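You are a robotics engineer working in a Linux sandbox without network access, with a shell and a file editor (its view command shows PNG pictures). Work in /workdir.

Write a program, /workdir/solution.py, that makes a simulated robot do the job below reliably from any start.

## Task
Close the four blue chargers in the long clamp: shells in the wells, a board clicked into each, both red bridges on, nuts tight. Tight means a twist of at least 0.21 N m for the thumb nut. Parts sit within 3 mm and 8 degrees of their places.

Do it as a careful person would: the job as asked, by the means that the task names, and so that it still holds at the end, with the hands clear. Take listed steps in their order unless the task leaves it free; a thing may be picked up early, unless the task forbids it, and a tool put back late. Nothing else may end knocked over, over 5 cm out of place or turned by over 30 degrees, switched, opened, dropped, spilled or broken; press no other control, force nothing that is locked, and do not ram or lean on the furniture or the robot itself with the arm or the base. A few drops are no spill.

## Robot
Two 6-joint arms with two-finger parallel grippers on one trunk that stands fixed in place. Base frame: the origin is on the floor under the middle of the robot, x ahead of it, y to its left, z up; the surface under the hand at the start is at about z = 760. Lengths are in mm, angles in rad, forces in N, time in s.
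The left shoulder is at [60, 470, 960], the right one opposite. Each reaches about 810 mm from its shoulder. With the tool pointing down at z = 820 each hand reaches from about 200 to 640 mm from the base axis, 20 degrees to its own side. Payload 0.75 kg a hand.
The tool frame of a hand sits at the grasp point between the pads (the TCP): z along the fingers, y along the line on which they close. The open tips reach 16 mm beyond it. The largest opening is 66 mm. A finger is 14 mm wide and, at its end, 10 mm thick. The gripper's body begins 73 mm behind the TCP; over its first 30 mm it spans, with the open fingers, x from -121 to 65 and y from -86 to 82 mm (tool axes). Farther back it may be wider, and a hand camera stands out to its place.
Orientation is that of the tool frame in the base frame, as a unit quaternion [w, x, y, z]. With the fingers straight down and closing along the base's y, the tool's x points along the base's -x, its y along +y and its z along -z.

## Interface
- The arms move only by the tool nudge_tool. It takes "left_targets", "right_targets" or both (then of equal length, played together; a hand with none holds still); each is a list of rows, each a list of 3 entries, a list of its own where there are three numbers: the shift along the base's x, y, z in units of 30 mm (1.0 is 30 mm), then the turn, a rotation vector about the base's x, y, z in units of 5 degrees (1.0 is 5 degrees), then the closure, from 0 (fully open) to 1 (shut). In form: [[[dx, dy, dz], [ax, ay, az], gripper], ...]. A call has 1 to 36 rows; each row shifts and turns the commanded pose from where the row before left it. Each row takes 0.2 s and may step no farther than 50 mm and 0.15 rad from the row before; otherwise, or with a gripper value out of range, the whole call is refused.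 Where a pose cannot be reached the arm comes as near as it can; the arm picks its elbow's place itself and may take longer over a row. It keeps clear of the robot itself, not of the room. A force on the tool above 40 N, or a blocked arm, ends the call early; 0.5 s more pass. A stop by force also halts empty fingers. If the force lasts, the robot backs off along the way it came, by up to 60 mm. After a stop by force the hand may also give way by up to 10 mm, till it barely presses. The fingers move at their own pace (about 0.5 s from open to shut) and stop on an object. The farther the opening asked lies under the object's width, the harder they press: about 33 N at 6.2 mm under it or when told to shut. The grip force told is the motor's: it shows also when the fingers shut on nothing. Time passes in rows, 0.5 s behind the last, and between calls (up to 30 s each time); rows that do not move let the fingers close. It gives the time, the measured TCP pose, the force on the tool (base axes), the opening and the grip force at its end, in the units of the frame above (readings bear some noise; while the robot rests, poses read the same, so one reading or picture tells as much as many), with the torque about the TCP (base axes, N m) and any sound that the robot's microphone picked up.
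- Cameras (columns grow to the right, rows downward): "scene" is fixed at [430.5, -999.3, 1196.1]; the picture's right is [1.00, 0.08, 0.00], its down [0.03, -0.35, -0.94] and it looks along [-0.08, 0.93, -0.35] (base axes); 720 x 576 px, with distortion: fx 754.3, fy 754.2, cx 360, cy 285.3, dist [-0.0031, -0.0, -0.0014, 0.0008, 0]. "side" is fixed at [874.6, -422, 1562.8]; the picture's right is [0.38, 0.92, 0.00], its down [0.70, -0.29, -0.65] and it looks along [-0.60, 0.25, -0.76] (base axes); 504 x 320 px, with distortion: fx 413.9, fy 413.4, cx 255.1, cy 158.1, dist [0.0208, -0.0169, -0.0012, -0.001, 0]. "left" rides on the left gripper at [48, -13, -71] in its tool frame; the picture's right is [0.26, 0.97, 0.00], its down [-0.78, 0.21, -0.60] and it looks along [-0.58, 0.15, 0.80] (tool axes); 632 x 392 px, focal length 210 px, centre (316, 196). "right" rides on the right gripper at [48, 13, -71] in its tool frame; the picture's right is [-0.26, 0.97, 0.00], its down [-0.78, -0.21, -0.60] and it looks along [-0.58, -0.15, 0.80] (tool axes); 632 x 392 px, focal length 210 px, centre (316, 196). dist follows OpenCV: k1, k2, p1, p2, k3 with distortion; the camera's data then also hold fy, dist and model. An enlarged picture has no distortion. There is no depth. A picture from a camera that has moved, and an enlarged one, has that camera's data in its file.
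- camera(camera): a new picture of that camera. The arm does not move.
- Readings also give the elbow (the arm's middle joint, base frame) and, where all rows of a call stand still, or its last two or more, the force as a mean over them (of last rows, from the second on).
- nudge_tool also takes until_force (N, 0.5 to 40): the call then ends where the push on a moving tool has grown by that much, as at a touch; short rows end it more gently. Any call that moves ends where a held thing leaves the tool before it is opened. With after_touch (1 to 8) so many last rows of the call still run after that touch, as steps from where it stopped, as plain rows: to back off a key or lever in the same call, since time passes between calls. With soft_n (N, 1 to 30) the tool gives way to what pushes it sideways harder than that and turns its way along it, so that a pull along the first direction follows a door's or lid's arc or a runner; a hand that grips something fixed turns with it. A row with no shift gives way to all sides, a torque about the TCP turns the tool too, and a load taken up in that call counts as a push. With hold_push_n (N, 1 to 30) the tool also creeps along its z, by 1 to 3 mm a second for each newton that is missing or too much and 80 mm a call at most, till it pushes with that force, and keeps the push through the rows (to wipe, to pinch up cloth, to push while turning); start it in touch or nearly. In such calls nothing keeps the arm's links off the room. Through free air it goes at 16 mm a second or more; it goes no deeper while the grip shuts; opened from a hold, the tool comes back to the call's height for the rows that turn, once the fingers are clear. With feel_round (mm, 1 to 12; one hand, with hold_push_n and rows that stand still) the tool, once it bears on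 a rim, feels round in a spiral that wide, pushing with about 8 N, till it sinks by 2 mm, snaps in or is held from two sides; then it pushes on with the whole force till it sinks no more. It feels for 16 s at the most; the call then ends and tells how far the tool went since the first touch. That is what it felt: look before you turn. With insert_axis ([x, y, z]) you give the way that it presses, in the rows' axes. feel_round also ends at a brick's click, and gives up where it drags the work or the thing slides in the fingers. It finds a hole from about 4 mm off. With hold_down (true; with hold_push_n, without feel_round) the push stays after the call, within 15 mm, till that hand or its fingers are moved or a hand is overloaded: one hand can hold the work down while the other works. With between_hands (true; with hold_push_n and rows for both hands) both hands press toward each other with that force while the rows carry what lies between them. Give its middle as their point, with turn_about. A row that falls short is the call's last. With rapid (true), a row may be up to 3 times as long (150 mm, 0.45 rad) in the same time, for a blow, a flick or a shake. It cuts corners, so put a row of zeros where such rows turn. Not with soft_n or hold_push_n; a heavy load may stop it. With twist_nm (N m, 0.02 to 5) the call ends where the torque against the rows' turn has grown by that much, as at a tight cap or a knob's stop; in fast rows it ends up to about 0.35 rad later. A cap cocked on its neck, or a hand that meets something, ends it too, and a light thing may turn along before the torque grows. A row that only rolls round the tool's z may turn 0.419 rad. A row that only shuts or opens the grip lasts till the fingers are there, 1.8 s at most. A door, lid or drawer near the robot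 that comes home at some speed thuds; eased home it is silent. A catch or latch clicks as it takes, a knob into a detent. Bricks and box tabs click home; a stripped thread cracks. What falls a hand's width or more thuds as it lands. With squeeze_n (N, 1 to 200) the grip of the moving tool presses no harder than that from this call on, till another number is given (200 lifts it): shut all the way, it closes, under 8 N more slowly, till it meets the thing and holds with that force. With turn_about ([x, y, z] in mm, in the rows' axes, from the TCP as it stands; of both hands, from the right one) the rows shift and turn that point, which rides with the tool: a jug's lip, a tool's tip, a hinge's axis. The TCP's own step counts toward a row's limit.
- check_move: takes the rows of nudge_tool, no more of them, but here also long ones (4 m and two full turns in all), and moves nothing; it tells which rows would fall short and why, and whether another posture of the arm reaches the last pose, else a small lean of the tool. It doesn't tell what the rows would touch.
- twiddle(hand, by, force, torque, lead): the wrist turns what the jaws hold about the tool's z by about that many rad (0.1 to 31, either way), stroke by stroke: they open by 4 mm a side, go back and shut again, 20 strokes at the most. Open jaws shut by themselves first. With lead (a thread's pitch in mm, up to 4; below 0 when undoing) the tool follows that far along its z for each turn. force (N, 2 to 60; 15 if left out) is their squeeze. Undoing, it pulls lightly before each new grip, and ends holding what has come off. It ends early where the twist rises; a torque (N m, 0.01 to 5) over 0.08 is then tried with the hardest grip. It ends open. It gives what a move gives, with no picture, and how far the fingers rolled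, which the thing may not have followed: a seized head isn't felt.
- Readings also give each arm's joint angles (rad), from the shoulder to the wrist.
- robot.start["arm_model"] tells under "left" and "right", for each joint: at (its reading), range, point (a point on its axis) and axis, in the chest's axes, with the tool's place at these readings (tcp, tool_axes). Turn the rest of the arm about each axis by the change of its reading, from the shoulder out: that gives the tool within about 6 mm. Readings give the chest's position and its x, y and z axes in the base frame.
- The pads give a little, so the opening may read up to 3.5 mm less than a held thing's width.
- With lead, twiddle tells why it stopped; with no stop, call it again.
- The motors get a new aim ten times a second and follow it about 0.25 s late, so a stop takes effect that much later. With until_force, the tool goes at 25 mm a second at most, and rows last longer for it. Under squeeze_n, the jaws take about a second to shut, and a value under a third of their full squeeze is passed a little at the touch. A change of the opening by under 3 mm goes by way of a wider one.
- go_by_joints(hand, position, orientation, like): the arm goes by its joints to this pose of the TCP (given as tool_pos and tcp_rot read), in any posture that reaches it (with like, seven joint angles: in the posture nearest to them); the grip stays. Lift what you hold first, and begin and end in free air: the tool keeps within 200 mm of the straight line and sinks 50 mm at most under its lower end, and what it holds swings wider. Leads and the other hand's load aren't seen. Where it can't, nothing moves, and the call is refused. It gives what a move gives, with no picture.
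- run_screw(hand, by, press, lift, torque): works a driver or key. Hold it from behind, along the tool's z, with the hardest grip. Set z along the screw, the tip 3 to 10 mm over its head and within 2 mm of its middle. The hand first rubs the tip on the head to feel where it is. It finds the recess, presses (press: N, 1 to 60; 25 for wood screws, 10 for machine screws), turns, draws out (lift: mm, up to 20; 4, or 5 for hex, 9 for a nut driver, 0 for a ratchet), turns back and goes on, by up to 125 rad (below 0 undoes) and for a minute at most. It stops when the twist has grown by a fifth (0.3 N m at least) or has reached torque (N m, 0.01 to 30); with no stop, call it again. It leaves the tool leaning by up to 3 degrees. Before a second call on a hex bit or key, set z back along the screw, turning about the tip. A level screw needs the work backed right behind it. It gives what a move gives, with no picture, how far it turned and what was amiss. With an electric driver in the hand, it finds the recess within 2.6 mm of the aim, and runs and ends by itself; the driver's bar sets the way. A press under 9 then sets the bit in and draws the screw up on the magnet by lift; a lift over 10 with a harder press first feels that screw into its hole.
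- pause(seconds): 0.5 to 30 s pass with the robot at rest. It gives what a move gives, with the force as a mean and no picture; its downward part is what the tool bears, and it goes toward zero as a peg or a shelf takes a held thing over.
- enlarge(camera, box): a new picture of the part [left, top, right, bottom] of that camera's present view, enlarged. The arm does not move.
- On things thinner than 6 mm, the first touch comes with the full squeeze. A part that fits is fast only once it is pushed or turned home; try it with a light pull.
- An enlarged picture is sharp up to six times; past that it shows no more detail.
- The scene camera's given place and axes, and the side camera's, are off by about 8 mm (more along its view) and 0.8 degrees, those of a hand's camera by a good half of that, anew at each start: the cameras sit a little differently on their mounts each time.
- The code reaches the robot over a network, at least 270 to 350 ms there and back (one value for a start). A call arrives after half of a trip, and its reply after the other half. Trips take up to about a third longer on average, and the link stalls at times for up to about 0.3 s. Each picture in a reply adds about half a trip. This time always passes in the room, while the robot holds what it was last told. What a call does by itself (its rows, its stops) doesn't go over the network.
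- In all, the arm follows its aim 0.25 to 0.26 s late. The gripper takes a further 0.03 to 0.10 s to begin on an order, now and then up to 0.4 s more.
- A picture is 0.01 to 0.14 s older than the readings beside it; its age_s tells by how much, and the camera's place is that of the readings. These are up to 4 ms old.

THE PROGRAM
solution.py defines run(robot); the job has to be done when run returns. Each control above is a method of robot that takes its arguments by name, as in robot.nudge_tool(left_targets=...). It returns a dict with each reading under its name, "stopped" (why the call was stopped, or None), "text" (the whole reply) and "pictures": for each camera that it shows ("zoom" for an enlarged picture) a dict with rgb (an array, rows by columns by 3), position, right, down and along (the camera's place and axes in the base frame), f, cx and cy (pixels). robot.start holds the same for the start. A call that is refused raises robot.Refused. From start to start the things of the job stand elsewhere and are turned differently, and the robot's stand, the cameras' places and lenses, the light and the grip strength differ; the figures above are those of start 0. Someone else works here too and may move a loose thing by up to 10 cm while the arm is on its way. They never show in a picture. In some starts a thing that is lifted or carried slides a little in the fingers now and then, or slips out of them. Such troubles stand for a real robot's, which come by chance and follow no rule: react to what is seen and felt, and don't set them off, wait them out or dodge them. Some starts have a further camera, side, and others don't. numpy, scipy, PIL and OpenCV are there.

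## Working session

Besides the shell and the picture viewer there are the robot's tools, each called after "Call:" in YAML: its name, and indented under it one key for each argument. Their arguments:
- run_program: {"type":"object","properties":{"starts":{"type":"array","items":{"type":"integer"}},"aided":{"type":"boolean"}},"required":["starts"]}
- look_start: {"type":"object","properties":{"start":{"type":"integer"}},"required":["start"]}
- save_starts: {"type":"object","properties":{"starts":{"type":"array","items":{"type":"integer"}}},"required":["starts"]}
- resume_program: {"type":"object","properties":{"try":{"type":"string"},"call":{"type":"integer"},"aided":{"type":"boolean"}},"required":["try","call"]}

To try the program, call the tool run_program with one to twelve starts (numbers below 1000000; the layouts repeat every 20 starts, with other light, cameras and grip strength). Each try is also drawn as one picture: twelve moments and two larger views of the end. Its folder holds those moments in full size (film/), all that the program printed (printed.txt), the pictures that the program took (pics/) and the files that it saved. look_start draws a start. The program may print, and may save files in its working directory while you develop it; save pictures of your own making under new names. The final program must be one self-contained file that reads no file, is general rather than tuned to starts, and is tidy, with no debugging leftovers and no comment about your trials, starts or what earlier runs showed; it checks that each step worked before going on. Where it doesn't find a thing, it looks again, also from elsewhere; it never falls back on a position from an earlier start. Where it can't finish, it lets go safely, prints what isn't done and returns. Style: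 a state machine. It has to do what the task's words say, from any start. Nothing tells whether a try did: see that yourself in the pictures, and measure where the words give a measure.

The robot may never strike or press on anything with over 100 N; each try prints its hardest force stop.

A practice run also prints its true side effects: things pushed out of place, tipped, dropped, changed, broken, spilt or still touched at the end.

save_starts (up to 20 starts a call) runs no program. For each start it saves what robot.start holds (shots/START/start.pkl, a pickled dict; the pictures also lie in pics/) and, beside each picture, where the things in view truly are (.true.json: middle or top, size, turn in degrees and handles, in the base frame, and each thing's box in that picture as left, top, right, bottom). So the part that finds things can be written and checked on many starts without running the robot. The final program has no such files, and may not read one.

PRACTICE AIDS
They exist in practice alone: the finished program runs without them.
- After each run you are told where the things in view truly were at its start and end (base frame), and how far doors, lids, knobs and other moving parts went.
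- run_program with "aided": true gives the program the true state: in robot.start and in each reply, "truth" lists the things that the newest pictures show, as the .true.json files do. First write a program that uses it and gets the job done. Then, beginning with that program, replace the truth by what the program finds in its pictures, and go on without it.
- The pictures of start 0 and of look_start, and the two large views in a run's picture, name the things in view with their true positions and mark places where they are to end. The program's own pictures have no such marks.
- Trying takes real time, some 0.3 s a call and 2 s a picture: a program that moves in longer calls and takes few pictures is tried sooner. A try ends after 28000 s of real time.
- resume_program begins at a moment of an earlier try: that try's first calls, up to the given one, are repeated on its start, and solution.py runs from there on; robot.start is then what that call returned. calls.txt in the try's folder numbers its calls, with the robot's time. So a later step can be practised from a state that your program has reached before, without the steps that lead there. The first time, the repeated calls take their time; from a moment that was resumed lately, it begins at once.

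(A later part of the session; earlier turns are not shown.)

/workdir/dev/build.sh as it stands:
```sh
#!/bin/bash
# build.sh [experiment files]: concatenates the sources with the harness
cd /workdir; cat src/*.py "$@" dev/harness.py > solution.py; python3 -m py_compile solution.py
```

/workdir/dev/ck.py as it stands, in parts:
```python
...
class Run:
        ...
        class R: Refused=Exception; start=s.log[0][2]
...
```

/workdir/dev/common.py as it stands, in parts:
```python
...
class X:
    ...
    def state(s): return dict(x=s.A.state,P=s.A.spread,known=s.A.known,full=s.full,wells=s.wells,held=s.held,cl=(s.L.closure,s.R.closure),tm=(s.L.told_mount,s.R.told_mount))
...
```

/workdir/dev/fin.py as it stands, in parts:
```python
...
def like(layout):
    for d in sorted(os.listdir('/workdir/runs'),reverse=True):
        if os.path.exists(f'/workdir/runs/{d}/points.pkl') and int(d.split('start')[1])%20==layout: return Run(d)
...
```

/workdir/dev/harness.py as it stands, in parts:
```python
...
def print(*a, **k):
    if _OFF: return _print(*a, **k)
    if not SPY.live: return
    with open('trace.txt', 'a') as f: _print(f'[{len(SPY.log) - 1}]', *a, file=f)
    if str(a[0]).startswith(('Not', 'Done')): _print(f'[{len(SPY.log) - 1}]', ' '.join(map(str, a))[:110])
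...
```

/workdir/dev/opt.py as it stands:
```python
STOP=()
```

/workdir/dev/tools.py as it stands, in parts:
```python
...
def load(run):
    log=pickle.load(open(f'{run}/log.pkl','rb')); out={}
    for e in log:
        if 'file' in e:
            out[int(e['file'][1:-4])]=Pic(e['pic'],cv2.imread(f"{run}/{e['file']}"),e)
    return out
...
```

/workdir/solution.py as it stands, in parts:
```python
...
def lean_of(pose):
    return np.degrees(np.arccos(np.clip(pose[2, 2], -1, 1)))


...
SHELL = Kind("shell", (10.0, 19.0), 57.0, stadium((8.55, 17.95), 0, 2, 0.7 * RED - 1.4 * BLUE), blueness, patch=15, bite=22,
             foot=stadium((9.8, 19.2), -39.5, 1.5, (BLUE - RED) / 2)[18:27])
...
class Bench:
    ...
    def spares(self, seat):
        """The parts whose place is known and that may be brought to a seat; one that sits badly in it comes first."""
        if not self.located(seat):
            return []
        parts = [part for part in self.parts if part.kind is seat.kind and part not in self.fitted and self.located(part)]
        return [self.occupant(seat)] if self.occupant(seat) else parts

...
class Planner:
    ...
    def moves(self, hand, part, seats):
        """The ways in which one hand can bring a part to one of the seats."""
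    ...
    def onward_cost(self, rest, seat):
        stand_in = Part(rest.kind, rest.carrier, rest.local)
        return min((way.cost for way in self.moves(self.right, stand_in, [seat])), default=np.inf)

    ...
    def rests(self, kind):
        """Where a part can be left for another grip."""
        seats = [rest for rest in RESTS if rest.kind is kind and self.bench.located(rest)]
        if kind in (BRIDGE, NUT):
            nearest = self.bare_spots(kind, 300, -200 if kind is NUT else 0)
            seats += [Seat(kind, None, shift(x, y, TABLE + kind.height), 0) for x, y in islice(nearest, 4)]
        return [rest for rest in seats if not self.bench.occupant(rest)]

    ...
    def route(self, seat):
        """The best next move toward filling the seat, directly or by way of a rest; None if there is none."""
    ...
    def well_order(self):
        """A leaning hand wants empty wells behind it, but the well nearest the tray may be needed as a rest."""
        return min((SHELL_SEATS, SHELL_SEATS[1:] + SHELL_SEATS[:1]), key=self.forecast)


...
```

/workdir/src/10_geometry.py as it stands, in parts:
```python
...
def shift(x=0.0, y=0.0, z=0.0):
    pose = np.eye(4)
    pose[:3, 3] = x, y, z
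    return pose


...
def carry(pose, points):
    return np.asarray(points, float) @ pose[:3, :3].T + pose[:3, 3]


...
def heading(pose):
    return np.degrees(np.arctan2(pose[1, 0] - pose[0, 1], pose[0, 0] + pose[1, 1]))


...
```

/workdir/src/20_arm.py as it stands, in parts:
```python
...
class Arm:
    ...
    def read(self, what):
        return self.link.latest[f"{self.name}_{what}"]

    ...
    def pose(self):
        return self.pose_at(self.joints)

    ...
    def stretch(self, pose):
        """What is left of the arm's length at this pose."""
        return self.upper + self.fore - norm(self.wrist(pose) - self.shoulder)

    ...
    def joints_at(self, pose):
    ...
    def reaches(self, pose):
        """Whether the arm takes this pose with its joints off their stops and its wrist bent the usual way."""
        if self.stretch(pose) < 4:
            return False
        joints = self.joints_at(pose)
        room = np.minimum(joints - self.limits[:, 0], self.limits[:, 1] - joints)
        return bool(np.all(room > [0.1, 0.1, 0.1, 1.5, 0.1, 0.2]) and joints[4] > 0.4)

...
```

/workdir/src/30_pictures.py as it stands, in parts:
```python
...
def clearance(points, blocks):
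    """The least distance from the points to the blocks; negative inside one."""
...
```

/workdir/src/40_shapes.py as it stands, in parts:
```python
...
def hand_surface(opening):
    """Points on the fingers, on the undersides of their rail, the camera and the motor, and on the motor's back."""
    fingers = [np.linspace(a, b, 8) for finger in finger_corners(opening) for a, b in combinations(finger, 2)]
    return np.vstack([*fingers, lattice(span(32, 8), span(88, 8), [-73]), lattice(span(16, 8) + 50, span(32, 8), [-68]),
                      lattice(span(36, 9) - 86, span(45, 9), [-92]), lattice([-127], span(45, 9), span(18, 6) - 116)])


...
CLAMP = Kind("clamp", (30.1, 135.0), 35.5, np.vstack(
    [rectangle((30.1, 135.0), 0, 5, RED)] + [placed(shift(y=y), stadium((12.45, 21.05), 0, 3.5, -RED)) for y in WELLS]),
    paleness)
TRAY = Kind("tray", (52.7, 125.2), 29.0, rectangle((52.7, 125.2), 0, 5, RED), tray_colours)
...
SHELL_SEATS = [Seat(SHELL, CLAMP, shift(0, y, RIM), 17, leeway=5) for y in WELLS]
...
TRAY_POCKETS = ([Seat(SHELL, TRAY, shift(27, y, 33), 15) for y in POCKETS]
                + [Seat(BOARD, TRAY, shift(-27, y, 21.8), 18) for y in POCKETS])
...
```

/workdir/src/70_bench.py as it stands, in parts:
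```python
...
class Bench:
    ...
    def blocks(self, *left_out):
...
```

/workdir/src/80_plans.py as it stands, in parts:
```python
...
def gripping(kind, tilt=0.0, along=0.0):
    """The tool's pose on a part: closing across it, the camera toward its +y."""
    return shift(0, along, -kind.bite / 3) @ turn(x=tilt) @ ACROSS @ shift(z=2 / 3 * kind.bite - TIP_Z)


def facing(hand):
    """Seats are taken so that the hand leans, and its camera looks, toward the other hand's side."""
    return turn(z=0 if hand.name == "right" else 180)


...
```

```bash
cd /workdir; cat src/70_bench.py src/60_survey.py src/10_geometry.py; cat dev/fin.py
```

```text
# ------------------------------------------------------------------ what lies where

PLAY_IN_GRIP = (0.4, 5, 5, 8, 0.4, 0.6)     # between the pads a part can slide and swivel
RIM_PLAY = (0.4, 5, 5, 1.5, 0.4, 0.6)       # a shell's rim, seen end on, tells too little to trust it with the swivel


def shows(shot, kind, fit, least_support):
    """Whether a fitted outline has the edges, the hole and the colour of its kind."""
    if fit.support < least_support or fit.count < 0.3 * len(kind.outline):
        return False
    if kind.hole is not None and shot.fit(kind.hole, fit.pose, fit.pose, [0.1] * 6, reaches=(2,)).support < 0.5:
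        return False
    patches = carry(fit.pose, lattice(span(2, 1), np.add.outer([kind.patch, -kind.patch], span(2, 1)).ravel(), [0]))
    colours = kind.colour(sample(shot.rgb, shot.project(patches)) + 1)[shot.sees(patches)]
    return bool(np.sum(colours + 0.4) >= 0)


def by_prongs(shot, pose):
    """A held shell's pose, corrected by the prongs' heads where they show on its floor; they tell its swivel best."""
    heads, eye = PRONG_HEADS[:, :3], carry(invert(pose), shot.eye)
    at_rim = heads + (eye - heads) * heads[:, 2:] / (heads[:, 2:] - eye[2])
    prongs = PRONG_HEADS[np.all(abs(at_rim[:, :2]) < [7, 13], axis=1)]
    if len(prongs) < 9:
        return pose
    close = shot.hand.close_up(shot.project(pose[:3, 3]))
    close.uncover()
    better = close.search(SHELL_RIM, pose, moves_about(pose, [0], span(3, 0.4), span(13, 1), [0], [0], [0]))
    better = close.fit(SHELL_RIM, better, better, RIM_PLAY, reaches=(6, 4)).pose
    better = close.search(prongs, better, moves_about(better, [0], [0], [0], span(11, 0.25), span(1, 0.5), [0]))
    better = close.fit(np.vstack([SHELL_RIM, prongs]), better, better, PLAY_IN_GRIP, reaches=(4, 3)).pose
    return better if close.fit(prongs, better, better, [0.01] * 6, reaches=(2,)).support > 0.6 else pose


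class Bench:
    """What is known of the fixtures and the parts, kept up from the hands' pictures."""

    def __init__(self, hands):
        self.atlas = Atlas(hands)
        self.parts = [Part(pocket.kind, TRAY, pocket.local) for pocket in TRAY_POCKETS]
        self.fitted = []        # the parts that are in their final places
        self.spots = []         # places on the mat, each with how far round it the mat is bare

    def frame_of(self, carrier):
        if isinstance(carrier, Hand):
            return carrier.pose
        return self.atlas.pose(carrier) if carrier else np.eye(4)

    def pose(self, part):
        return self.frame_of(part.carrier) @ part.local

    def place(self, part, carrier, pose):
        part.carrier, part.local = carrier, invert(self.frame_of(carrier)) @ pose

    def pick_up(self, part, hand, pose):
        """Books a part as held; the pads draw it to their middle and square it up."""
        self.place(part, hand, pose)
        x, _, z = part.local[:3, 3]
        axis = part.local[:3, 2]
        part.local = shift(x, 0, z) @ turn(y=np.degrees(np.arctan2(-axis[0], -axis[2]))) @ invert(ACROSS)
        hand.load = part

    def put_down(self, hand, carrier, pose):
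        self.place(hand.load, carrier, pose)
        hand.load = None

    def forget_loose(self, kind):
        self.parts = [part for part in self.parts if part.kind is not kind or part.carrier]

    def located(self, part):
        return part.carrier not in (CLAMP, TRAY) or part.carrier in self.atlas.known

    def still_at(self, part, pose):
        return self.located(part) and norm(gap(pose, self.pose(part))[:3]) < 20

    def occupant(self, seat):
        return next((part for part in self.parts if part.kind is seat.kind and part.carrier is seat.carrier
                     and norm(part.local[:2, 3] - seat.local[:2, 3]) < 20), None)

    def spares(self, seat):
        """The parts whose place is known and that may be brought to a seat; one that sits badly in it comes first."""
        if not self.located(seat):
            return []
        parts = [part for part in self.parts if part.kind is seat.kind and part not in self.fitted and self.located(part)]
        return [self.occupant(seat)] if self.occupant(seat) else parts

    def blocks(self, *left_out):
        blocks = [fixture.body(self.atlas.pose(fixture)) for fixture in self.atlas.known]
        if CLAMP in self.atlas.known:
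            clamp = self.atlas.pose(CLAMP)
            blocks += [block(clamp @ shift(y=y), POST_HALF, 0, STUD_TOP) for y in POSTS]
            blocks.append(block(clamp, TAB_HALF, -CLAMP.height, TAB_HEIGHT - CLAMP.height))
        return blocks + [part.kind.body(self.pose(part)) for part in self.parts
                         if part not in left_out and self.located(part)]

    def outline(self, fixture):
        if fixture is CLAMP:
            return CLAMP.outline
        return np.vstack([TRAY.outline] + [
            placed(pocket.local, pocket.kind.outline[::2]) if self.occupant(pocket)
            else placed(shift(*pocket.local[:2, 3]), EMPTY_POCKETS[pocket.kind]) for pocket in TRAY_POCKETS])

    def observe(self, shot):
        """Learns from the fixtures in a shot. The tray is loose: if it does not show where it was, it is sought anew."""
        for fixture in (CLAMP, TRAY):
            if fixture in self.atlas.known and self.follow(shot, fixture):
                continue
            if fixture is TRAY:
                self.atlas.known.discard(TRAY)
            self.discover(shot, fixture)

    def follow(self, shot, fixture):
        """Fits a fixture near its known place; false if enough of it is in view and does not fit."""
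        expected = self.atlas.pose(fixture)
        outline = shot.exposed(self.outline(fixture), expected, self.blocks())
        if len(shot.visible(outline, expected)) < 50:
            return True
        doubt = self.atlas.doubt(shot, fixture)
        x, y, z, _, _, yaw = np.clip(2.5 * np.sqrt(np.diag(doubt)), [6, 6, 0, 0, 0, 0], [48, 48, 8, 0, 0, 3])
        step = max(x, y, 12) / 12
        moves = moves_about(expected, span(x, step), span(y, step), span(z, 4), [0], [0], span(yaw, 1.5))
        pose = shot.search(outline, expected, moves, width=1.5 * step ** 0.5)
        fit = shot.fit(outline, pose, expected, 4 * doubt, reaches=(7, 5, 3, 2), expected=expected)
        return fit.support > 0.6 and self.atlas.learn(shot, fixture, fit)

    def discover(self, shot, fixture):
        outline, fits = self.outline(fixture), []
        for pose in matches(shot, fixture, np.arange(-42, 43, 6), 2):
            moves = moves_about(pose, span(8, 2.6), span(24, 3), span(20, 10), [0], [0], span(3, 3))
            pose = shot.search(outline, pose, moves, width=2.5)
            fits.append(shot.fit(outline, pose, pose, [20, 20, 15, 3, 3, 5], reaches=(10, 7, 5, 3, 2)))
        ends = lattice([0], [-fixture.half[1], fixture.half[1]], [0])
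        fits = [fit for fit in fits if fit.support > 0.8 and fit.count > 0.6 * len(fixture.outline)
                and shot.sees(carry(fit.pose, ends)).any()]
        if not fits:
            return False
        fit = max(fits, key=lambda fit: fit.support * fit.count)
        if fixture not in self.atlas.known:
            self.atlas.set_place(fixture, fit.pose)
        return self.atlas.learn(shot, fixture, fit)

    def measure(self, shot, kind, expected, reach, spread, part, least_support):
        """The fit of a part that is within reach of where it is expected, or None."""
        edges = shot.exposed(kind.edges(carry(invert(expected), shot.eye)), expected, self.blocks(part))
        moves = moves_about(expected, span(reach, 1), span(reach, 1), [0], [0], [0], span(min(reach, 6), 3))
        fit = shot.fit(edges, shot.search(edges, expected, moves), expected, spread, expected=expected)
        return fit if shows(shot, kind, fit, least_support) else None

    def confirm(self, shot, part, reach, spread):
        """Corrects a resting part's pose from the shot; tells whether it is there."""
        if fit := self.measure(shot, part.kind, self.pose(part), reach, spread, part, part.kind.least_support):
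            self.place(part, part.carrier, fit.pose)
        return bool(fit)

    def upturned(self, shot, nut):
        """Whether the shot shows a nut with its boss up."""
        return bool(self.measure(shot, UPTURNED_NUT, self.pose(nut), 10, NUT.play, nut, 0.75))

    def confirm_load(self, shot):
        """Corrects how the load lies between the pads; tells whether it is seen."""
        hand, kind, expected = shot.hand, shot.hand.load.kind, self.pose(shot.hand.load)
        shot.uncover()
        shot.cover(carry(shot.tool, finger_corners(hand.opening)[hand.side < 0]), margin=0.5)
        eye, pivot = carry(invert(expected), shot.eye), expected @ shift(z=-6)
        edges, aslant = kind.edges(eye), eye[1] > 28
        play, swivel = (PLAY_IN_GRIP, 20) if aslant or kind is not SHELL else (RIM_PLAY, 0)
        moves = moves_about(pivot, [0], span(max(kind.half[1] / 3, 10), 1), span(16, 1), span(swivel, 4), [0], [0])
        fit = shot.fit(edges, shot.search(edges, expected, moves), pivot, play, expected=expected)
        if aslant and len(kind.foot):
            edges = np.vstack([edges, kind.foot])
            fit = shot.fit(edges, fit.pose, pivot, PLAY_IN_GRIP, reaches=(7, 4, 3, 2), expected=expected)
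        seen = shows(shot, kind, fit, kind.least_support)
        if seen:
            self.place(hand.load, hand, by_prongs(shot, fit.pose) if kind is SHELL else fit.pose)
        return seen

    def recount(self, shot, kind):
        """Adds the parts of a kind that the shot shows in pockets that were thought empty."""
        for pocket in TRAY_POCKETS:
            if pocket.kind is kind and TRAY in self.atlas.known and not self.occupant(pocket):
                if self.measure(shot, kind, self.pose(pocket), 2, [1, 1, 0.5, 0.5, 0.5, 2], None, 0.7):
                    self.parts.append(Part(kind, TRAY, pocket.local))

    def on_mat(self, shot, kind, pose):
        """Whether a part at this pose would lie clear of all that is known, with mostly mat round it."""
        ring = carry(upright(pose), np.vstack([rectangle(np.add(kind.half, margin), -kind.height, 4, GREEN)[:, :3]
                                               for margin in (8, 16)]))
        green = green_by(sample(shot.rgb, shot.project(ring)), 1.08)
        seen = shot.sees(ring) & in_sight(ring, shot.eye, self.blocks() + [kind.body(pose)])
        return clearance([pose[:3, 3]], self.blocks()) > 8.5 and 2 * green[seen].sum() > seen.sum()

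    def spot(self, shot, kind, within=np.inf):
        """Adds the parts of a kind that the shot shows on the table, within this distance from under the hand."""
        circular = kind.half[0] == kind.half[1]
        yaws, spread = ([0], [6, 6, 1, 6, 6, 0.1]) if circular else (np.arange(-90, 90, 7.5), [8, 8, 1, 1, 1, 6])
        guesses, least_support = (sorted(range(-75, 91, 15), key=abs), 0.65) if kind is EDGEWISE_NUT else ([0], 0.75)
        for patch, guess in product(matches(shot, kind, yaws, 4), guesses):
            if norm(gap(shot.tool, patch)[:2]) < within and clearance([patch[:3, 3]], self.blocks()) > 8.5:
                fit = self.measure(shot, kind, patch @ turn(z=guess), 8, spread, None, least_support)
                if fit and self.on_mat(shot, kind, fit.pose):
                    self.parts.append(Part(kind, None, fit.pose))

    def borne(self, kind, pose):
        """Whether a part at this pose would rest on the mat or on something known."""
        underside = carry(pose, lattice([-kind.half[0], kind.half[0]], span(kind.half[1], 5), [-kind.height]))
        return abs(min(clearance(underside, self.blocks()), underside[:, 2].min() - TABLE)) < 4

    def perch(self, shot, patch):
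        """The bridge that best explains a red patch, along the line of sight; in doubt it lies low and level."""
        per_mm = (patch[:3, 3] - shot.eye) / (patch[2, 3] - shot.eye[2])
        known = [part.kind.body(self.pose(part)) for part in self.parts if part.kind in (BRIDGE, EDGEWISE_BRIDGE)]
        if clearance(patch[:3, 3] + np.outer(np.arange(-30, 50, 4), per_mm), known) < 15:
            return None
        merits = {}
        for kind, (level, slope) in product((BRIDGE, EDGEWISE_BRIDGE), PERCHES):
            expected = shift(*per_mm * (TABLE + level + kind.height - patch[2, 3])) @ patch @ turn(x=slope)
            fit = self.measure(shot, kind, expected, 8, [8, 8, 4, 5, 10, 6], None, 0.75)
            if fit and self.borne(kind, fit.pose):
                merits[Part(kind, None, fit.pose)] = fit.support - (level + lean_of(fit.pose)) / 500
        return max(merits, key=merits.get, default=None)

    def seek(self, shot, kind):
        """Takes stock; a missing bridge may also stand on its edge, lie on the tray or lean on something."""
        self.take_stock(shot)
        if kind is BRIDGE:
            for patch in matches(shot, replace(BRIDGE, height=TRAY.height + 8), np.arange(-90, 90, 7.5), 3):
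                if part := self.perch(shot, patch):
                    self.parts.append(part)

    def bare_mat(self, shot):
        """Where the plan shows the mat. The floor past its edge is green too, but warmer than the mat round the clamp."""
        rgb, seen = plan_view(shot, 0)
        ahead = (PLAN_X - self.atlas.pose(CLAMP)[0, 3])[:, None]
        green = seen & green_by(rgb, 1.2) & (ahead > -MAT_DEPTH)
        warmth = cv2.blur(np.log(rgb[..., 0] / rgb[..., 2]), (3, 3))
        sure = warmth[green & (abs(ahead) < MAT_DEPTH / 2)]
        return green & (warmth < (np.median(sure) + 0.2 if len(sure) > 1000 else -np.inf))

    def take_stock(self, shot):
        """Adds the loose parts and the bare places that the shot shows."""
        for kind in (BRIDGE, NUT):
            self.spot(shot, kind)
        room = cv2.distanceTransform(self.bare_mat(shot).astype(np.uint8), cv2.DIST_L2, 5) * CELL
        self.spots += [(PLAN_X[i], PLAN_Y[j], room[i, j]) for i, j in np.argwhere(room > 40) if i % 10 == j % 10 == 0]


# ------------------------------------------------------------------ finding things from afar

CELL = 2.0
PLAN_X, PLAN_Y = np.arange(170, 660, CELL), np.arange(-640, 480, CELL)


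def plan_view(shot, height):
    """The picture laid on a level plane, and where that plane is seen steeply enough."""
    points = lattice(PLAN_X, PLAN_Y, [TABLE + height]).reshape(len(PLAN_X), len(PLAN_Y), 3)
    pixels = shot.project(points)
    steep = norm(points[..., :2] - shot.eye[:2], axis=2) < 1.5 * (shot.eye[2] - TABLE - height)
    return sample(shot.rgb, pixels) + 1, (sample(shot.free, pixels) > 0.9) & steep


def stencil(half, margin, yaw):
    """Masks of a turned rectangle and of the margin round it."""
    steps = span(norm(half) + margin, CELL)
    local = carry(turn(z=-yaw), lattice(steps, steps, [0]))[:, :2].reshape(len(steps), len(steps), 2)
    beyond = (abs(local) - half).max(2)
    inside, around = beyond < 0, (beyond > 2) & (beyond < margin)
    return (inside / inside.sum()).astype(np.float32), (around / around.sum()).astype(np.float32)


def matches(shot, kind, yaws, count):
    """The poses on the table at which the shot best shows a patch of the kind's size and colour."""
    rgb, seen = plan_view(shot, kind.height)
    evidence = (np.clip(kind.colour(rgb), -1, 1) * seen).astype(np.float32)
    scores = []
    for yaw in yaws:
        inside, around = stencil(kind.half, 14, yaw)
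        scores.append(cv2.filter2D(evidence, -1, inside - around, borderType=cv2.BORDER_CONSTANT) / 2)
    best, poses = np.max(scores, axis=0), []
    while len(poses) < count and best.max() > 0.35:
        i, j = np.unravel_index(best.argmax(), best.shape)
        yaw = yaws[np.argmax([score[i, j] for score in scores])]
        poses.append(shift(PLAN_X[i], PLAN_Y[j], TABLE + kind.height) @ turn(z=yaw))
        cv2.circle(best, (int(j), int(i)), int(max(kind.half[0], 25) / CELL), -1, -1)
    return poses


from collections import Counter, namedtuple
from contextlib import suppress
from dataclasses import dataclass, replace
from itertools import combinations, islice, product

import cv2
import numpy as np
from scipy.spatial.transform import Rotation

# ------------------------------------------------------------------ geometry
# Lengths are in mm and turns in degrees; a pose is a 4 x 4 matrix.

norm = np.linalg.norm


def turn(x=0.0, y=0.0, z=0.0):
    """The pose that turns by a rotation vector."""
    pose = np.eye(4)
    pose[:3, :3] = cv2.Rodrigues(np.radians([x, y, z]))[0]
    return pose


def shift(x=0.0, y=0.0, z=0.0):
    pose = np.eye(4)
    pose[:3, 3] = x, y, z
    return pose


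def frame(place, axes):
    pose = shift(*place)
    left, _, right = np.linalg.svd(axes)
    pose[:3, :3] = left @ right
    return pose


def invert(pose):
    return np.linalg.inv(pose)


def carry(pose, points):
    return np.asarray(points, float) @ pose[:3, :3].T + pose[:3, 3]


def rotation_of(pose):
    return Rotation.from_matrix(pose[:3, :3]).as_rotvec(degrees=True)


def as_vector(pose):
    return np.r_[pose[:3, 3], rotation_of(pose)]


def as_pose(vector):
    return shift(*vector[:3]) @ turn(*vector[3:])


def gap(start, goal):
    """Shift and turn, in base axes, that lead from one pose to another."""
    return np.r_[goal[:3, 3] - start[:3, 3], rotation_of(goal @ invert(start))]


def advance(pose, step):
    return frame(pose[:3, 3] + step[:3], (turn(*step[3:]) @ pose)[:3, :3])


def heading(pose):
    return np.degrees(np.arctan2(pose[1, 0] - pose[0, 1], pose[0, 0] + pose[1, 1]))


def upright(pose):
    return shift(*pose[:3, 3]) @ turn(z=heading(pose))


def lean_of(pose):
    return np.degrees(np.arccos(np.clip(pose[2, 2], -1, 1)))


def at_rest(pose):
    """A measured pose, set upright unless it clearly leans."""
    return pose if lean_of(pose) > 10 else upright(pose)


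def wrap(angle, period=360.0):
    return (angle + period / 2) % period - period / 2


def lattice(*axes):
    return np.stack(np.meshgrid(*axes, indexing="ij"), -1).reshape(-1, len(axes))


def span(half, step):
    count = int(half / step)
    return np.arange(-count, count + 1) * step


"""offline access to the pictures of a final-build run"""
from ck import *
import json,os
import builtins; print=builtins.print
def fpic(run,name):
    d=f'/workdir/runs/{run}/pics/{name}'; p=json.load(open(d+'.json')); p['rgb']=cv2.imread(d+'.png')[:,:,::-1]; return p
def names(run): return sorted(f[:-4] for f in os.listdir(f'/workdir/runs/{run}/pics') if f.endswith('.png'))
def like(layout):
    for d in sorted(os.listdir('/workdir/runs'),reverse=True):
        if os.path.exists(f'/workdir/runs/{d}/points.pkl') and int(d.split('start')[1])%20==layout: return Run(d)
def at(h,pic,width):
    T=Shot(pic).pose@invert(h.told_mount); x,y,z,w=Rotation.from_matrix(T[:3,:3]).as_quat()
    h.link.latest={**h.link.latest,f'{h.name}_tool_pos':T[:3,3].tolist(),f'{h.name}_tcp_rot':[w,x,y,z],f'{h.name}_width':width}
    return h.develop(pic)
```

```bash
cd /workdir; dev/build.sh dev/opt.py dev/trace.py >/dev/null 2>&1; cp old/final_047.py solution.py; cat dev/ck.py | head -60; cat > dev/e43.py <<'EOF'
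from fin import *
def sample_job(lay,seed,t):
    rng=np.random.default_rng(seed); r=like(lay); k=min(k for k in r.points if k[1]=='choose'); job=r.job(k[0]); b=job.bench
    for i in range(t): d=rng.normal(size=3)*[7,7,2]; e=rng.normal(size=2)*4
    if t: b.atlas.state[27:30]+=d; b.atlas.state[24:26]+=e; print('tray',d.round(1),'clamp',e.round(1))
    return job
for t in (4,8):
    job=sample_job(6,1,t); b,pl=job.bench,job.planner
    seats=pl.well_order()
    for seat in seats:
        for _ in range(4):
            p=pl.route(seat)
            if not p:
                print('FAIL', seat.local[:3,3], [ (q.carrier.name,q.local[:3,3]) for q in b.spares(seat)])
                for rest in pl.rests(SHELL):
                    print('  rest',rest.carrier.name,rest.local[:3,3],'onward',pl.onward_cost(rest,seat), [ (round(w.cost),180-round(lean_of(w.grip))) for w in pl.moves(job.left,b.spares(seat)[0],[rest])])
                break
            print(p.hand.name,round(180-lean_of(p.grip)),p.part.carrier.name,p.part.local[:2,3],'->',p.seat.carrier.name,p.seat.local[:2,3],round(p.cost))
            p.part.carrier,p.part.local=p.seat.carrier,p.seat.local
            if p.seat is seat: b.fitted.append(p.part); break
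EOF
cd dev; python3 e43.py
```

```text
"""offline access to a run's checkpoints"""
import sys,glob,pickle
sys.path.insert(0,'/workdir/dev')
from mont import mont
_OFF=1
exec(''.join(open(f).read() for f in sorted(glob.glob('/workdir/src/*.py'))+['/workdir/dev/trace.py','/workdir/dev/harness.py']))
class _S: n=0; log=[0]; live=True; moved=False
SPY=_S()
from lib import draw, truth, plot
class Run:
    def __init__(s,name):
        s.dir='/workdir/runs/'+name; s.log=pickle.load(open(s.dir+'/log.pkl','rb')); s.points=pickle.load(open(s.dir+'/points.pkl','rb'))
        s.pics={int(p['file'][1:-4]):(i,c) for i,(n,k,r) in enumerate(s.log) for c,p in r['pictures'].items()}
    def pic(s,n):
        i,c=s.pics[n]; p=dict(s.log[i][2]['pictures'][c]); p['rgb']=cv2.imread(f"{s.dir}/{p['file']}")[:,:,::-1]; return p
    def job(s,call,latest=None):
        key=max((k for k in s.points if k[0]<=call),key=lambda k:(k[0],k[1]!="choose"))
        class R: Refused=Exception; start=s.log[0][2]
        job=Job.__new__(Job); job.link=Link(R()); _restore(job,s.points[key]); job.key=key; job.bench.__dict__.setdefault('spots',[]); job.planner.__dict__.setdefault('setbacks',Counter())
        job.link.latest=[r for _,_,r in s.log[:(latest or call)+1] if 'right_tool_pos' in r][-1]; return job
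    def shot(s,n,observe=True):
        i,c=s.pics[n]; job=s.job(i-1,i); c=s.log[i][1].get('camera',c); hand=getattr(job,c); shot=hand.develop(s.pic(n))
        observe and job.bench.observe(shot)
        return job,shot
def ortho(shot,pose,half,k=12):
    xs,ys=np.arange(-half[0],half[0],1/k),np.arange(-half[1],half[1],1/k)
    P=lattice(xs,ys,[0]).reshape(len(xs),len(ys),3); px=shot.project(carry(pose,P)).astype(np.float32)
    im=cv2.remap(shot.rgb,px,None,cv2.INTER_CUBIC); return np.ascontiguousarray(np.clip(im,0,255).astype(np.uint8)[:,:,::-1])
from scipy.optimize import least_squares
def sizefit(shot,P,make,half,blocks=(),reach=2.5):
    x=np.r_[0,0,0,half]
    for it in range(3):
        pose=lambda x:P@shift(x[0],x[1])@turn(z=x[2])
        m=make(half); base=placed(pose(x),rescale(m,half,x[3:])); ok=shot.sees(base[:,:3])&in_sight(base[:,:3],shot.eye,blocks)
        if ok.mean()<.7: return None
        found,across,trust=shot.measure(base[ok],reach)
        res=lambda x:((shot.project(placed(pose(x),rescale(m,half,x[3:]))[ok,:3])-found)*across).sum(1)*trust
        x=least_squares(res,x,loss='soft_l1',f_scale=.4).x
    return np.r_[x,np.sqrt(np.mean(res(x)**2))]
def rescale(m,h0,h1):
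    m=m.copy(); m[:,:2]*=np.array(h1)/h0; return m
tray [ 4.2  0.3 -0.6] clamp [-3.1 -1. ]
right 4 tray [ 27. -90.] -> clamp [  0. 101.] 4
right 20 tray [ 27. -30.] -> clamp [ 0. 29.] 21
right 36 tray [27. 30.] -> clamp [  0. -29.] 40
FAIL [   0. -101.   26.] [('tray', array([27., 90., 33.]))]
  rest tray [ 27. -90.  33.] onward 4.053119949269935 []
  rest tray [ 27. -30.  33.] onward 20.508198333375244 []
  rest tray [27. 30. 33.] onward 39.806211182327445 []
tray [ 4.6 -3.6 -3.3] clamp [0.7 0.4]
right 0 tray [ 27. -90.] -> clamp [  0. 101.] 2
right 16 tray [ 27. -30.] -> clamp [ 0. 29.] 20
right 36 tray [27. 30.] -> clamp [  0. -29.] 36
FAIL [   0. -101.   26.] [('tray', array([27., 90., 33.]))]
  rest tray [ 27. -90.  33.] onward 1.8832534133349372 []
  rest tray [ 27. -30.  33.] onward 19.531241525905813 []
  rest tray [27. 30. 33.] onward 36.08023231766774 []
```

```bash
cd /workdir/dev; cat > e44.py <<'EOF'
from fin import *
exec(open('e43.py').read().split('for t in')[0])
def why(job,hand,pose,tilt,part):
    b=job.bench; tool=pose@facing(hand)@gripping(SHELL,tilt); bl=b.blocks(part); P=carry(tool,hand_surface(SHELL.opening))
    cs=[clearance(P,[x]) for x in bl]; i=int(np.argmin(cs)); pts=[clearance([p],[bl[i]]) for p in P]; j=int(np.argmin(pts))
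    return f's{hand.stretch(shift(z=35)@tool):.0f}/{hand.stretch(tool):.0f} {hand.reaches(tool)} {hand.reaches(shift(z=35)@tool)} q{hand.joints_at(tool).round(2)[3:]} room {cs[i]:.0f} blk{bl[i].half.round().astype(int).tolist()} pt{hand_surface(SHELL.opening)[j].round().astype(int).tolist()}'
for t in (0,4,):
    job=sample_job(6,1,t); b=job.bench; sh=sorted([p for p in b.parts if p.kind is SHELL],key=lambda p:p.local[1,3])
    print(job.left.limits)
    for p,s in zip(sh[:3],SHELL_SEATS): p.carrier,p.local=s.carrier,s.local
    print(b.pose(sh[3])[:3,3],b.atlas.pose(CLAMP)[:3,3],heading(b.atlas.pose(TRAY)))
    for tilt in range(24,57,4): print(' L',tilt,'|',why(job,job.left,b.pose(sh[3]),tilt,sh[3]),'|',why(job,job.left,b.pose(TRAY_POCKETS[2])@shift(z=3.5),tilt,sh[3]))
    for tilt in range(36,57,4): print(' R',tilt,'|',why(job,job.right,b.pose(sh[3]),tilt,sh[3]),'|',why(job,job.right,b.pose(SHELL_SEATS[3])@shift(z=5),tilt,sh[3]))
EOF
python3 e44.py
```

```text
[[-3.05  3.05]
 [-1.82  1.22]
 [ 0.03  3.11]
 [-3.05  3.05]
 [-1.83  2.2 ]
 [-3.05  3.05]]
[538.52  61.62 822.  ] [ 517.14 -338.68  795.5 ] -4.727081425063341
 L 24 | s16/20 True True q[0.39 1.19 1.97] room 13 blk[53, 125, 14] pt[-1, 16, 15] | s-15/-12 False False q[0.35 1.4  2.15] room 17 blk[53, 125, 14] pt[-1, 16, 15]
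 L 28 | s23/26 True True q[0.48 1.13 1.9 ] room 13 blk[53, 125, 14] pt[-1, 16, 15] | s-8/-5 False False q[0.41 1.36 2.12] room 17 blk[53, 125, 14] pt[-1, 16, 15]
 L 32 | s29/32 True True q[0.56 1.08 1.82] room 14 blk[53, 125, 14] pt[-1, 16, 15] | s-0/2 False False q[0.49 1.25 2.04] room 17 blk[53, 125, 14] pt[-1, 16, 15]
 L 36 | s35/37 True True q[0.66 1.04 1.74] room 14 blk[53, 125, 14] pt[-1, 16, 15] | s6/9 False False q[0.58 1.15 1.95] room 18 blk[53, 125, 14] pt[-1, 16, 15]
 L 40 | s41/42 True True q[0.76 1.02 1.66] room 15 blk[53, 125, 14] pt[-1, 16, 15] | s13/14 False True q[0.68 1.08 1.86] room 18 blk[8, 18, 20] pt[-11, 31, -11]
 L 44 | s46/47 True True q[0.85 1.   1.57] room 15 blk[53, 125, 14] pt[-1, 16, 15] | s19/20 True True q[0.78 1.03 1.77] room 18 blk[8, 18, 20] pt[-11, 31, -11]
 L 48 | s50/51 True True q[0.96 0.99 1.48] room 16 blk[8, 18, 20] pt[-11, 31, -11] | s24/24 True True q[0.89 1.   1.67] room 17 blk[8, 18, 20] pt[-11, 31, -11]
 L 52 | s54/54 True True q[1.05 1.   1.39] room 15 blk[8, 18, 20] pt[-11, 31, -11] | s29/29 True True q[0.99 0.99 1.58] room 16 blk[8, 18, 20] pt[-20, 43, -36]
 L 56 | s57/56 True True q[1.15 1.01 1.31] room 15 blk[8, 18, 20] pt[-10, 37, -23] | s33/32 True True q[1.1  0.98 1.48] room 13 blk[8, 18, 20] pt[-20, 43, -36]
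 R 36 | s-22/-20 False False q[0.46 1.16 2.28] room 10 blk[8, 18, 20] pt[-127, -45, -98] | s136/139 True True q[0.68 1.16 1.02] room 12 blk[30, 135, 18] pt[-1, 16, 15]
 R 40 | s-13/-12 False False q[0.53 1.11 2.24] room 1 blk[8, 18, 20] pt[-127, -45, -98] | s135/138 True True q[0.74 1.2  0.97] room 13 blk[30, 135, 18] pt[-1, 16, 15]
 R 44 | s-5/-4 False False q[0.6  1.06 2.19] room 1 blk[8, 18, 20] pt[-127, -45, -110] | s134/135 True True q[0.8  1.24 0.93] room 13 blk[30, 135, 18] pt[-1, 16, 15]
 R 48 | s2/3 False False q[0.72 0.94 2.06] room -2 blk[53, 125, 14] pt[-122, -45, -92] | s132/133 True True q[0.85 1.28 0.89] room 14 blk[30, 135, 18] pt[-1, 16, 15]
 R 52 | s9/8 False False q[0.86 0.85 1.91] room -13 blk[53, 125, 14] pt[-127, -45, -98] | s130/130 True True q[0.9  1.33 0.85] room 15 blk[30, 135, 18] pt[-1, 16, 15]
 R 56 | s15/14 False False q[1.   0.8  1.77] room -14 blk[53, 125, 14] pt[-127, -45, -116] | s128/127 True True q[0.94 1.38 0.82] room 15 blk[30, 135, 18] pt[-1, 16, 15]
tray [ 4.2  0.3 -0.6] clamp [-3.1 -1. ]
[[-3.05  3.05]
 [-1.82  1.22]
 [ 0.03  3.11]
 [-3.05  3.05]
 [-1.83  2.2 ]
 [-3.05  3.05]]
[543.6   61.54 822.  ] [ 514.01 -339.71  795.5 ] -5.311994926993518
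 L 24 | s11/15 True True q[0.39 1.23 1.97] room 13 blk[53, 125, 14] pt[-1, 16, 15] | s-20/-16 False False q[0.35 1.41 2.13] room 17 blk[53, 125, 14] pt[-1, 16, 15]
 L 28 | s18/21 True True q[0.47 1.16 1.9 ] room 13 blk[53, 125, 14] pt[-1, 16, 15] | s-12/-9 False False q[0.42 1.37 2.1 ] room 17 blk[53, 125, 14] pt[-1, 16, 15]
 L 32 | s24/27 True True q[0.56 1.11 1.83] room 14 blk[53, 125, 14] pt[-1, 16, 15] | s-5/-2 False False q[0.48 1.33 2.07] room 17 blk[53, 125, 14] pt[-1, 16, 15]
 L 36 | s30/32 True True q[0.65 1.07 1.75] room 14 blk[53, 125, 14] pt[-1, 16, 15] | s2/4 False False q[0.58 1.2  1.97] room 18 blk[53, 125, 14] pt[-1, 16, 15]
 L 40 | s35/37 True True q[0.75 1.04 1.67] room 15 blk[53, 125, 14] pt[-1, 16, 15] | s8/10 False False q[0.67 1.12 1.87] room 18 blk[8, 18, 20] pt[-11, 31, -11]
 L 44 | s40/41 True True q[0.84 1.03 1.58] room 15 blk[53, 125, 14] pt[-1, 16, 15] | s14/15 False True q[0.77 1.07 1.78] room 18 blk[8, 18, 20] pt[-11, 31, -11]
 L 48 | s44/45 True True q[0.94 1.02 1.5 ] room 16 blk[8, 18, 20] pt[-11, 31, -11] | s19/19 False True q[0.87 1.04 1.69] room 17 blk[8, 18, 20] pt[-11, 31, -11]
 L 52 | s48/48 True True q[1.04 1.02 1.41] room 15 blk[8, 18, 20] pt[-11, 31, -11] | s23/23 False True q[0.97 1.01 1.6 ] room 16 blk[8, 18, 20] pt[-20, 43, -36]
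 L 56 | s51/50 True True q[1.13 1.03 1.33] room 15 blk[8, 18, 20] pt[-10, 37, -23] | s27/27 False True q[1.08 1.01 1.51] room 13 blk[8, 18, 20] pt[-20, 43, -36]
 R 36 | s-25/-23 False False q[0.46 1.15 2.29] room 10 blk[8, 18, 20] pt[-127, -45, -98] | s139/142 True True q[0.68 1.15 1.01] room 12 blk[30, 135, 18] pt[-1, 16, 15]
 R 40 | s-16/-15 False False q[0.53 1.1  2.25] room 1 blk[8, 18, 20] pt[-127, -45, -98] | s138/140 True True q[0.74 1.19 0.96] room 13 blk[30, 135, 18] pt[-1, 16, 15]
 R 44 | s-8/-7 False False q[0.6  1.05 2.2 ] room 1 blk[8, 18, 20] pt[-127, -45, -110] | s137/138 True True q[0.8  1.23 0.92] room 13 blk[30, 135, 18] pt[-1, 16, 15]
 R 48 | s-1/-0 False False q[0.68 1.01 2.14] room -2 blk[53, 125, 14] pt[-122, -45, -92] | s135/136 True True q[0.85 1.28 0.88] room 14 blk[30, 135, 18] pt[-1, 16, 15]
 R 52 | s6/6 False False q[0.84 0.87 1.95] room -13 blk[53, 125, 14] pt[-127, -45, -98] | s133/133 True True q[0.9  1.33 0.84] room 15 blk[30, 135, 18] pt[-1, 16, 15]
 R 56 | s12/11 False False q[0.98 0.81 1.81] room -14 blk[53, 125, 14] pt[-127, -45, -116] | s131/130 True True q[0.94 1.37 0.81] room 15 blk[30, 135, 18] pt[-1, 16, 15]
```

```bash
cd /workdir; diff old/src_047/20_arm.py src/20_arm.py; cd dev; sed -i 's/round(2)\[3:\]/round(2)[:]/' e44.py; python3 e44.py | grep ' L' | cut -d'|' -f1,3
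```

```text
96,97c96,98
<     def reaches(self, pose, spare=8.0):
<         if self.stretch(pose) < spare:
---
>     def reaches(self, pose):
>         """Whether the arm takes this pose with its joints off their stops and its wrist bent the usual way."""
>         if self.stretch(pose) < 4:
100c101,102
<         return bool(np.all(joints > self.limits[:, 0] + 0.1) and np.all(joints < self.limits[:, 1] - 0.1))
---
>         room = np.minimum(joints - self.limits[:, 0], self.limits[:, 1] - joints)
>         return bool(np.all(room > [0.1, 0.1, 0.1, 1.5, 0.1, 0.2]) and joints[4] > 0.4)
119a122,125
>         lag = gap(self.told, self.pose_at(self.command))
>         if norm(lag[:3]) > 80 or norm(lag[3:]) > 12:
>             self.take_command()
>             raise Trouble(f"the {self.name} arm did not follow its command", weight=4)
194,195c200,201
<         """Wrist place, lean and spin of a pose, with the spin counted as the last joint can follow."""
<         flipped = pose @ DOWN
---
>         """Wrist place, lean and spin of a pose, with the spin counted as the last joint follows it."""
>         flipped, joints = pose @ DOWN, np.degrees(self.joints_at(pose))
198,200c204,205
<         out = self.wrist(pose) - self.shoulder
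<         bearing = np.degrees(np.arctan2(out[1], out[0]))
<         return np.r_[self.wrist(pose), lean, bearing + wrap(heading(turn(*-lean) @ flipped) - bearing)]
---
>         rough = self.side * (joints[0] - joints[5])
>         return np.r_[self.wrist(pose), lean, rough + wrap(heading(turn(*-lean) @ flipped) - rough)]
 L 24 | s-15/-12 False False q[0.68 1.31 0.2  0.35 1.4  2.15] room 17 blk[53, 125, 14] pt[-1, 16, 15]
 L 28 | s-8/-5 False False q[0.66 1.31 0.2  0.41 1.36 2.12] room 17 blk[53, 125, 14] pt[-1, 16, 15]
 L 32 | s-0/2 False False q[0.64 1.24 0.37 0.49 1.25 2.04] room 17 blk[53, 125, 14] pt[-1, 16, 15]
 L 36 | s6/9 False False q[0.63 1.17 0.53 0.58 1.15 1.95] room 18 blk[53, 125, 14] pt[-1, 16, 15]
 L 40 | s13/14 False True q[0.61 1.14 0.64 0.68 1.08 1.86] room 18 blk[8, 18, 20] pt[-11, 31, -11]
 L 44 | s19/20 True True q[0.6  1.11 0.71 0.78 1.03 1.77] room 18 blk[8, 18, 20] pt[-11, 31, -11]
 L 48 | s24/24 True True q[0.58 1.1  0.77 0.89 1.   1.67] room 17 blk[8, 18, 20] pt[-11, 31, -11]
 L 52 | s29/29 True True q[0.57 1.1  0.81 0.99 0.99 1.58] room 16 blk[8, 18, 20] pt[-20, 43, -36]
 L 56 | s33/32 True True q[0.55 1.1  0.85 1.1  0.98 1.48] room 13 blk[8, 18, 20] pt[-20, 43, -36]
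 L 24 | s-20/-16 False False q[0.67 1.31 0.2  0.35 1.41 2.13] room 17 blk[53, 125, 14] pt[-1, 16, 15]
 L 28 | s-12/-9 False False q[0.66 1.32 0.2  0.42 1.37 2.1 ] room 17 blk[53, 125, 14] pt[-1, 16, 15]
 L 32 | s-5/-2 False False q[0.64 1.33 0.2  0.48 1.33 2.07] room 17 blk[53, 125, 14] pt[-1, 16, 15]
 L 36 | s2/4 False False q[0.62 1.23 0.43 0.58 1.2  1.97] room 18 blk[53, 125, 14] pt[-1, 16, 15]
 L 40 | s8/10 False False q[0.61 1.18 0.56 0.67 1.12 1.87] room 18 blk[8, 18, 20] pt[-11, 31, -11]
 L 44 | s14/15 False True q[0.59 1.15 0.64 0.77 1.07 1.78] room 18 blk[8, 18, 20] pt[-11, 31, -11]
 L 48 | s19/19 False True q[0.58 1.13 0.7  0.87 1.04 1.69] room 17 blk[8, 18, 20] pt[-11, 31, -11]
 L 52 | s23/23 False True q[0.56 1.13 0.75 0.97 1.01 1.6 ] room 16 blk[8, 18, 20] pt[-20, 43, -36]
 L 56 | s27/27 False True q[0.55 1.13 0.79 1.08 1.01 1.51] room 13 blk[8, 18, 20] pt[-20, 43, -36]
```

```bash
cd /workdir; ls runs/047_start1167/ runs/047_start1167/film; grep -n "pictures\|camera\|enlarge" runs/047_start1167/calls.txt | wc -l
```

```text
runs/047_start1167/:
calls.txt
film
film.png
pics
printed.txt
solution.py

runs/047_start1167/film:
00_0s.png
01_48s.png
02_96s.png
03_136s.png
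04_224s.png
05_311s.png
06_486s.png
07_666s.png
08_821s.png
09_962s.png
10_1185s.png
11_1374s.png
122
```

View /workdir/start0/pics/000_scene.png

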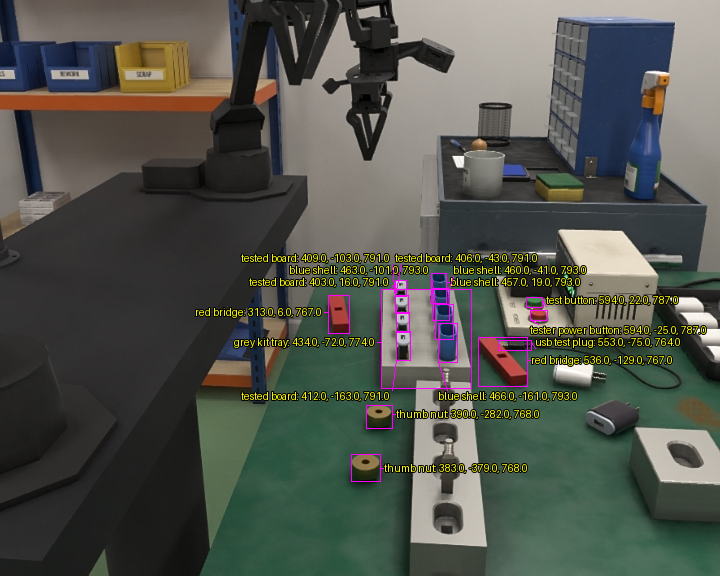

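```bash
cd /workdir; python3 -c "
import cv2,numpy as np
a=cv2.imread('start0/pics/000_scene.png')[0:170,300:470]; a=cv2.resize(a,None,fx=4,fy=4,interpolation=cv2.INTER_CUBIC)
a=np.clip((a/255.)**0.55*255,0,255).astype(np.uint8)
b=cv2.imread('start0/pics/000_side.png'); print(b.shape)
b=cv2.resize(b,None,fx=2.125,fy=2.125,interpolation=cv2.INTER_CUBIC); b=np.clip((b/255.)**0.55*255,0,255).astype(np.uint8)
cv2.imwrite('tmp/a.png',np.hstack([a,b[:680]]))"
```

```text
(320, 504, 3)
```

View /workdir/tmp/a.png

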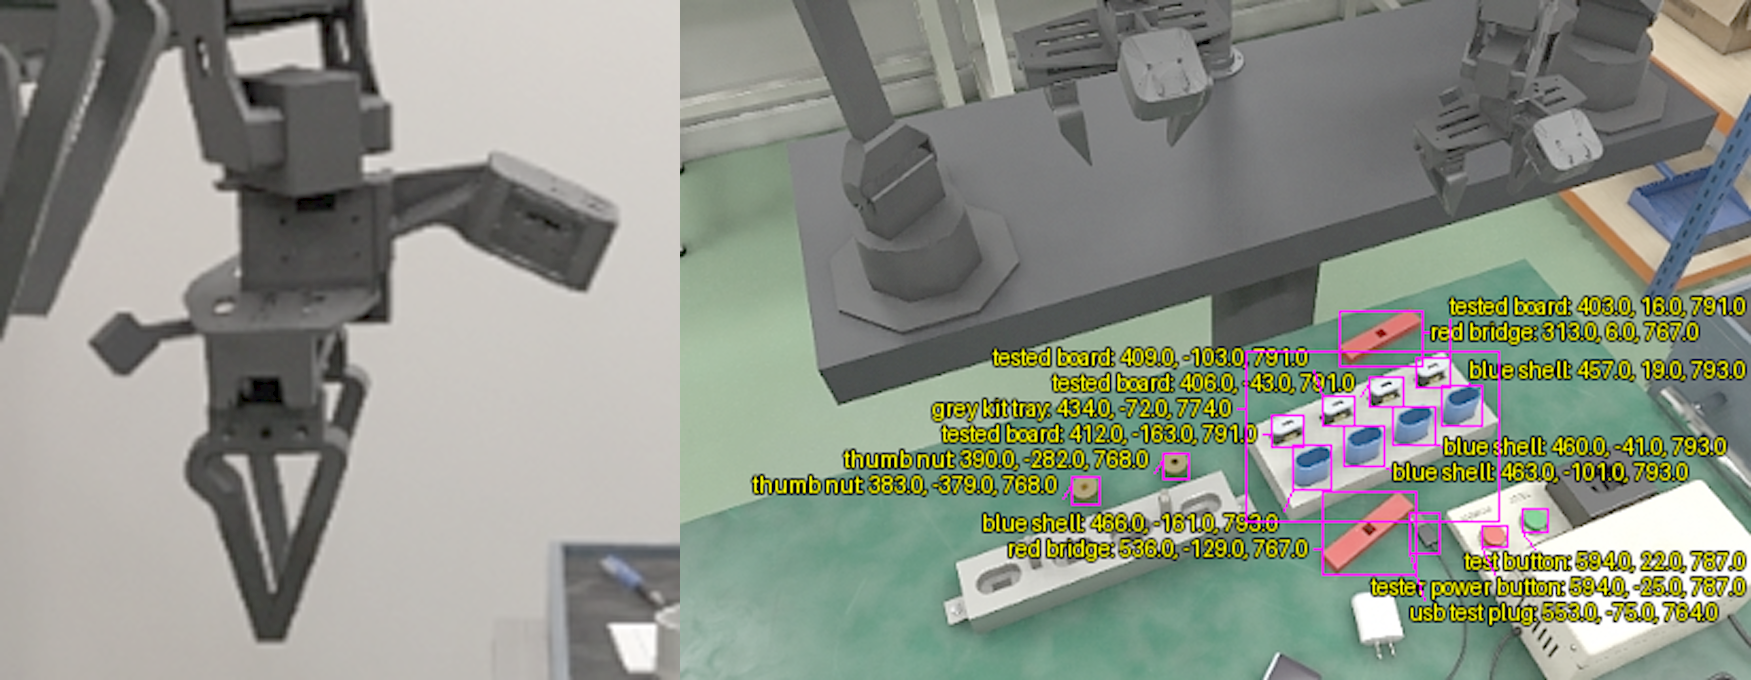

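```bash
cd /workdir/dev; cat > e45.py <<'EOF'
from fin import *
import pickle
p=json.load(open('/workdir/start0/pics/000_scene.json')); print(p.keys())
eye=np.array(p['position']); R=np.array([p['right'],p['down'],p['along']]).T
def back(u,v,y):
    d=R@np.array([(u-p['cx'])/p['f'],(v-p['cy'])/p['f'],1]); return eye+d*(y-eye[1])/d[1]
f=lambda u,v:(300+u/4-.5,v/4-.5)
tip=back(*f(270,640),55.7-34); print('tip',tip)
for n,(u,v,y) in dict(lowout=(588,290,-23),upout=(618,215,-23),upin=(492,165,-23),lowin=(465,237,-23),railmid=(265,435,-35),cam=(118,343,-15),railL=(208,435,-35),railR=(322,435,-35)).items():
    q=back(*f(u,v),55.7+y)-tip; print(n,(-q[0]+3.3).round(),(16-q[2]).round())
p=json.load(open('/workdir/start0/pics/000_side.json'))
eye=np.array(p['position']); R=np.array([p['right'],p['down'],p['along']]).T
def backz(u,v,z):
    d=R@np.array([(u-p['cx'])/p['f'],(v-p['cy'])/p['f'],1]); return eye+d*(z-eye[2])/d[2]
g=lambda u,v:((u-680)/2.125,v/2.125)
for n,(u,v) in dict(a=(1118,45),b=(1192,28),c=(1135,105),d=(1208,85)).items(): print(n,backz(*g(u,v),1138.8+135).round())
EOF
python3 e45.py
```

```text
dict_keys(['position', 'right', 'down', 'along', 'f', 'cx', 'cy', 'fy', 'dist', 'model', 'age_s'])
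tip [357.84  21.7  992.38]
lowout -100.0 -99.0
upout -109.0 -123.0
upin -68.0 -138.0
lowin -60.0 -116.0
railmid 5.0 -53.0
cam 56.0 -80.0
railL 24.0 -53.0
railR -14.0 -53.0
a [ 408. -297. 1274.]
b [ 408. -249. 1274.]
c [ 471. -307. 1274.]
d [ 468. -263. 1274.]
```

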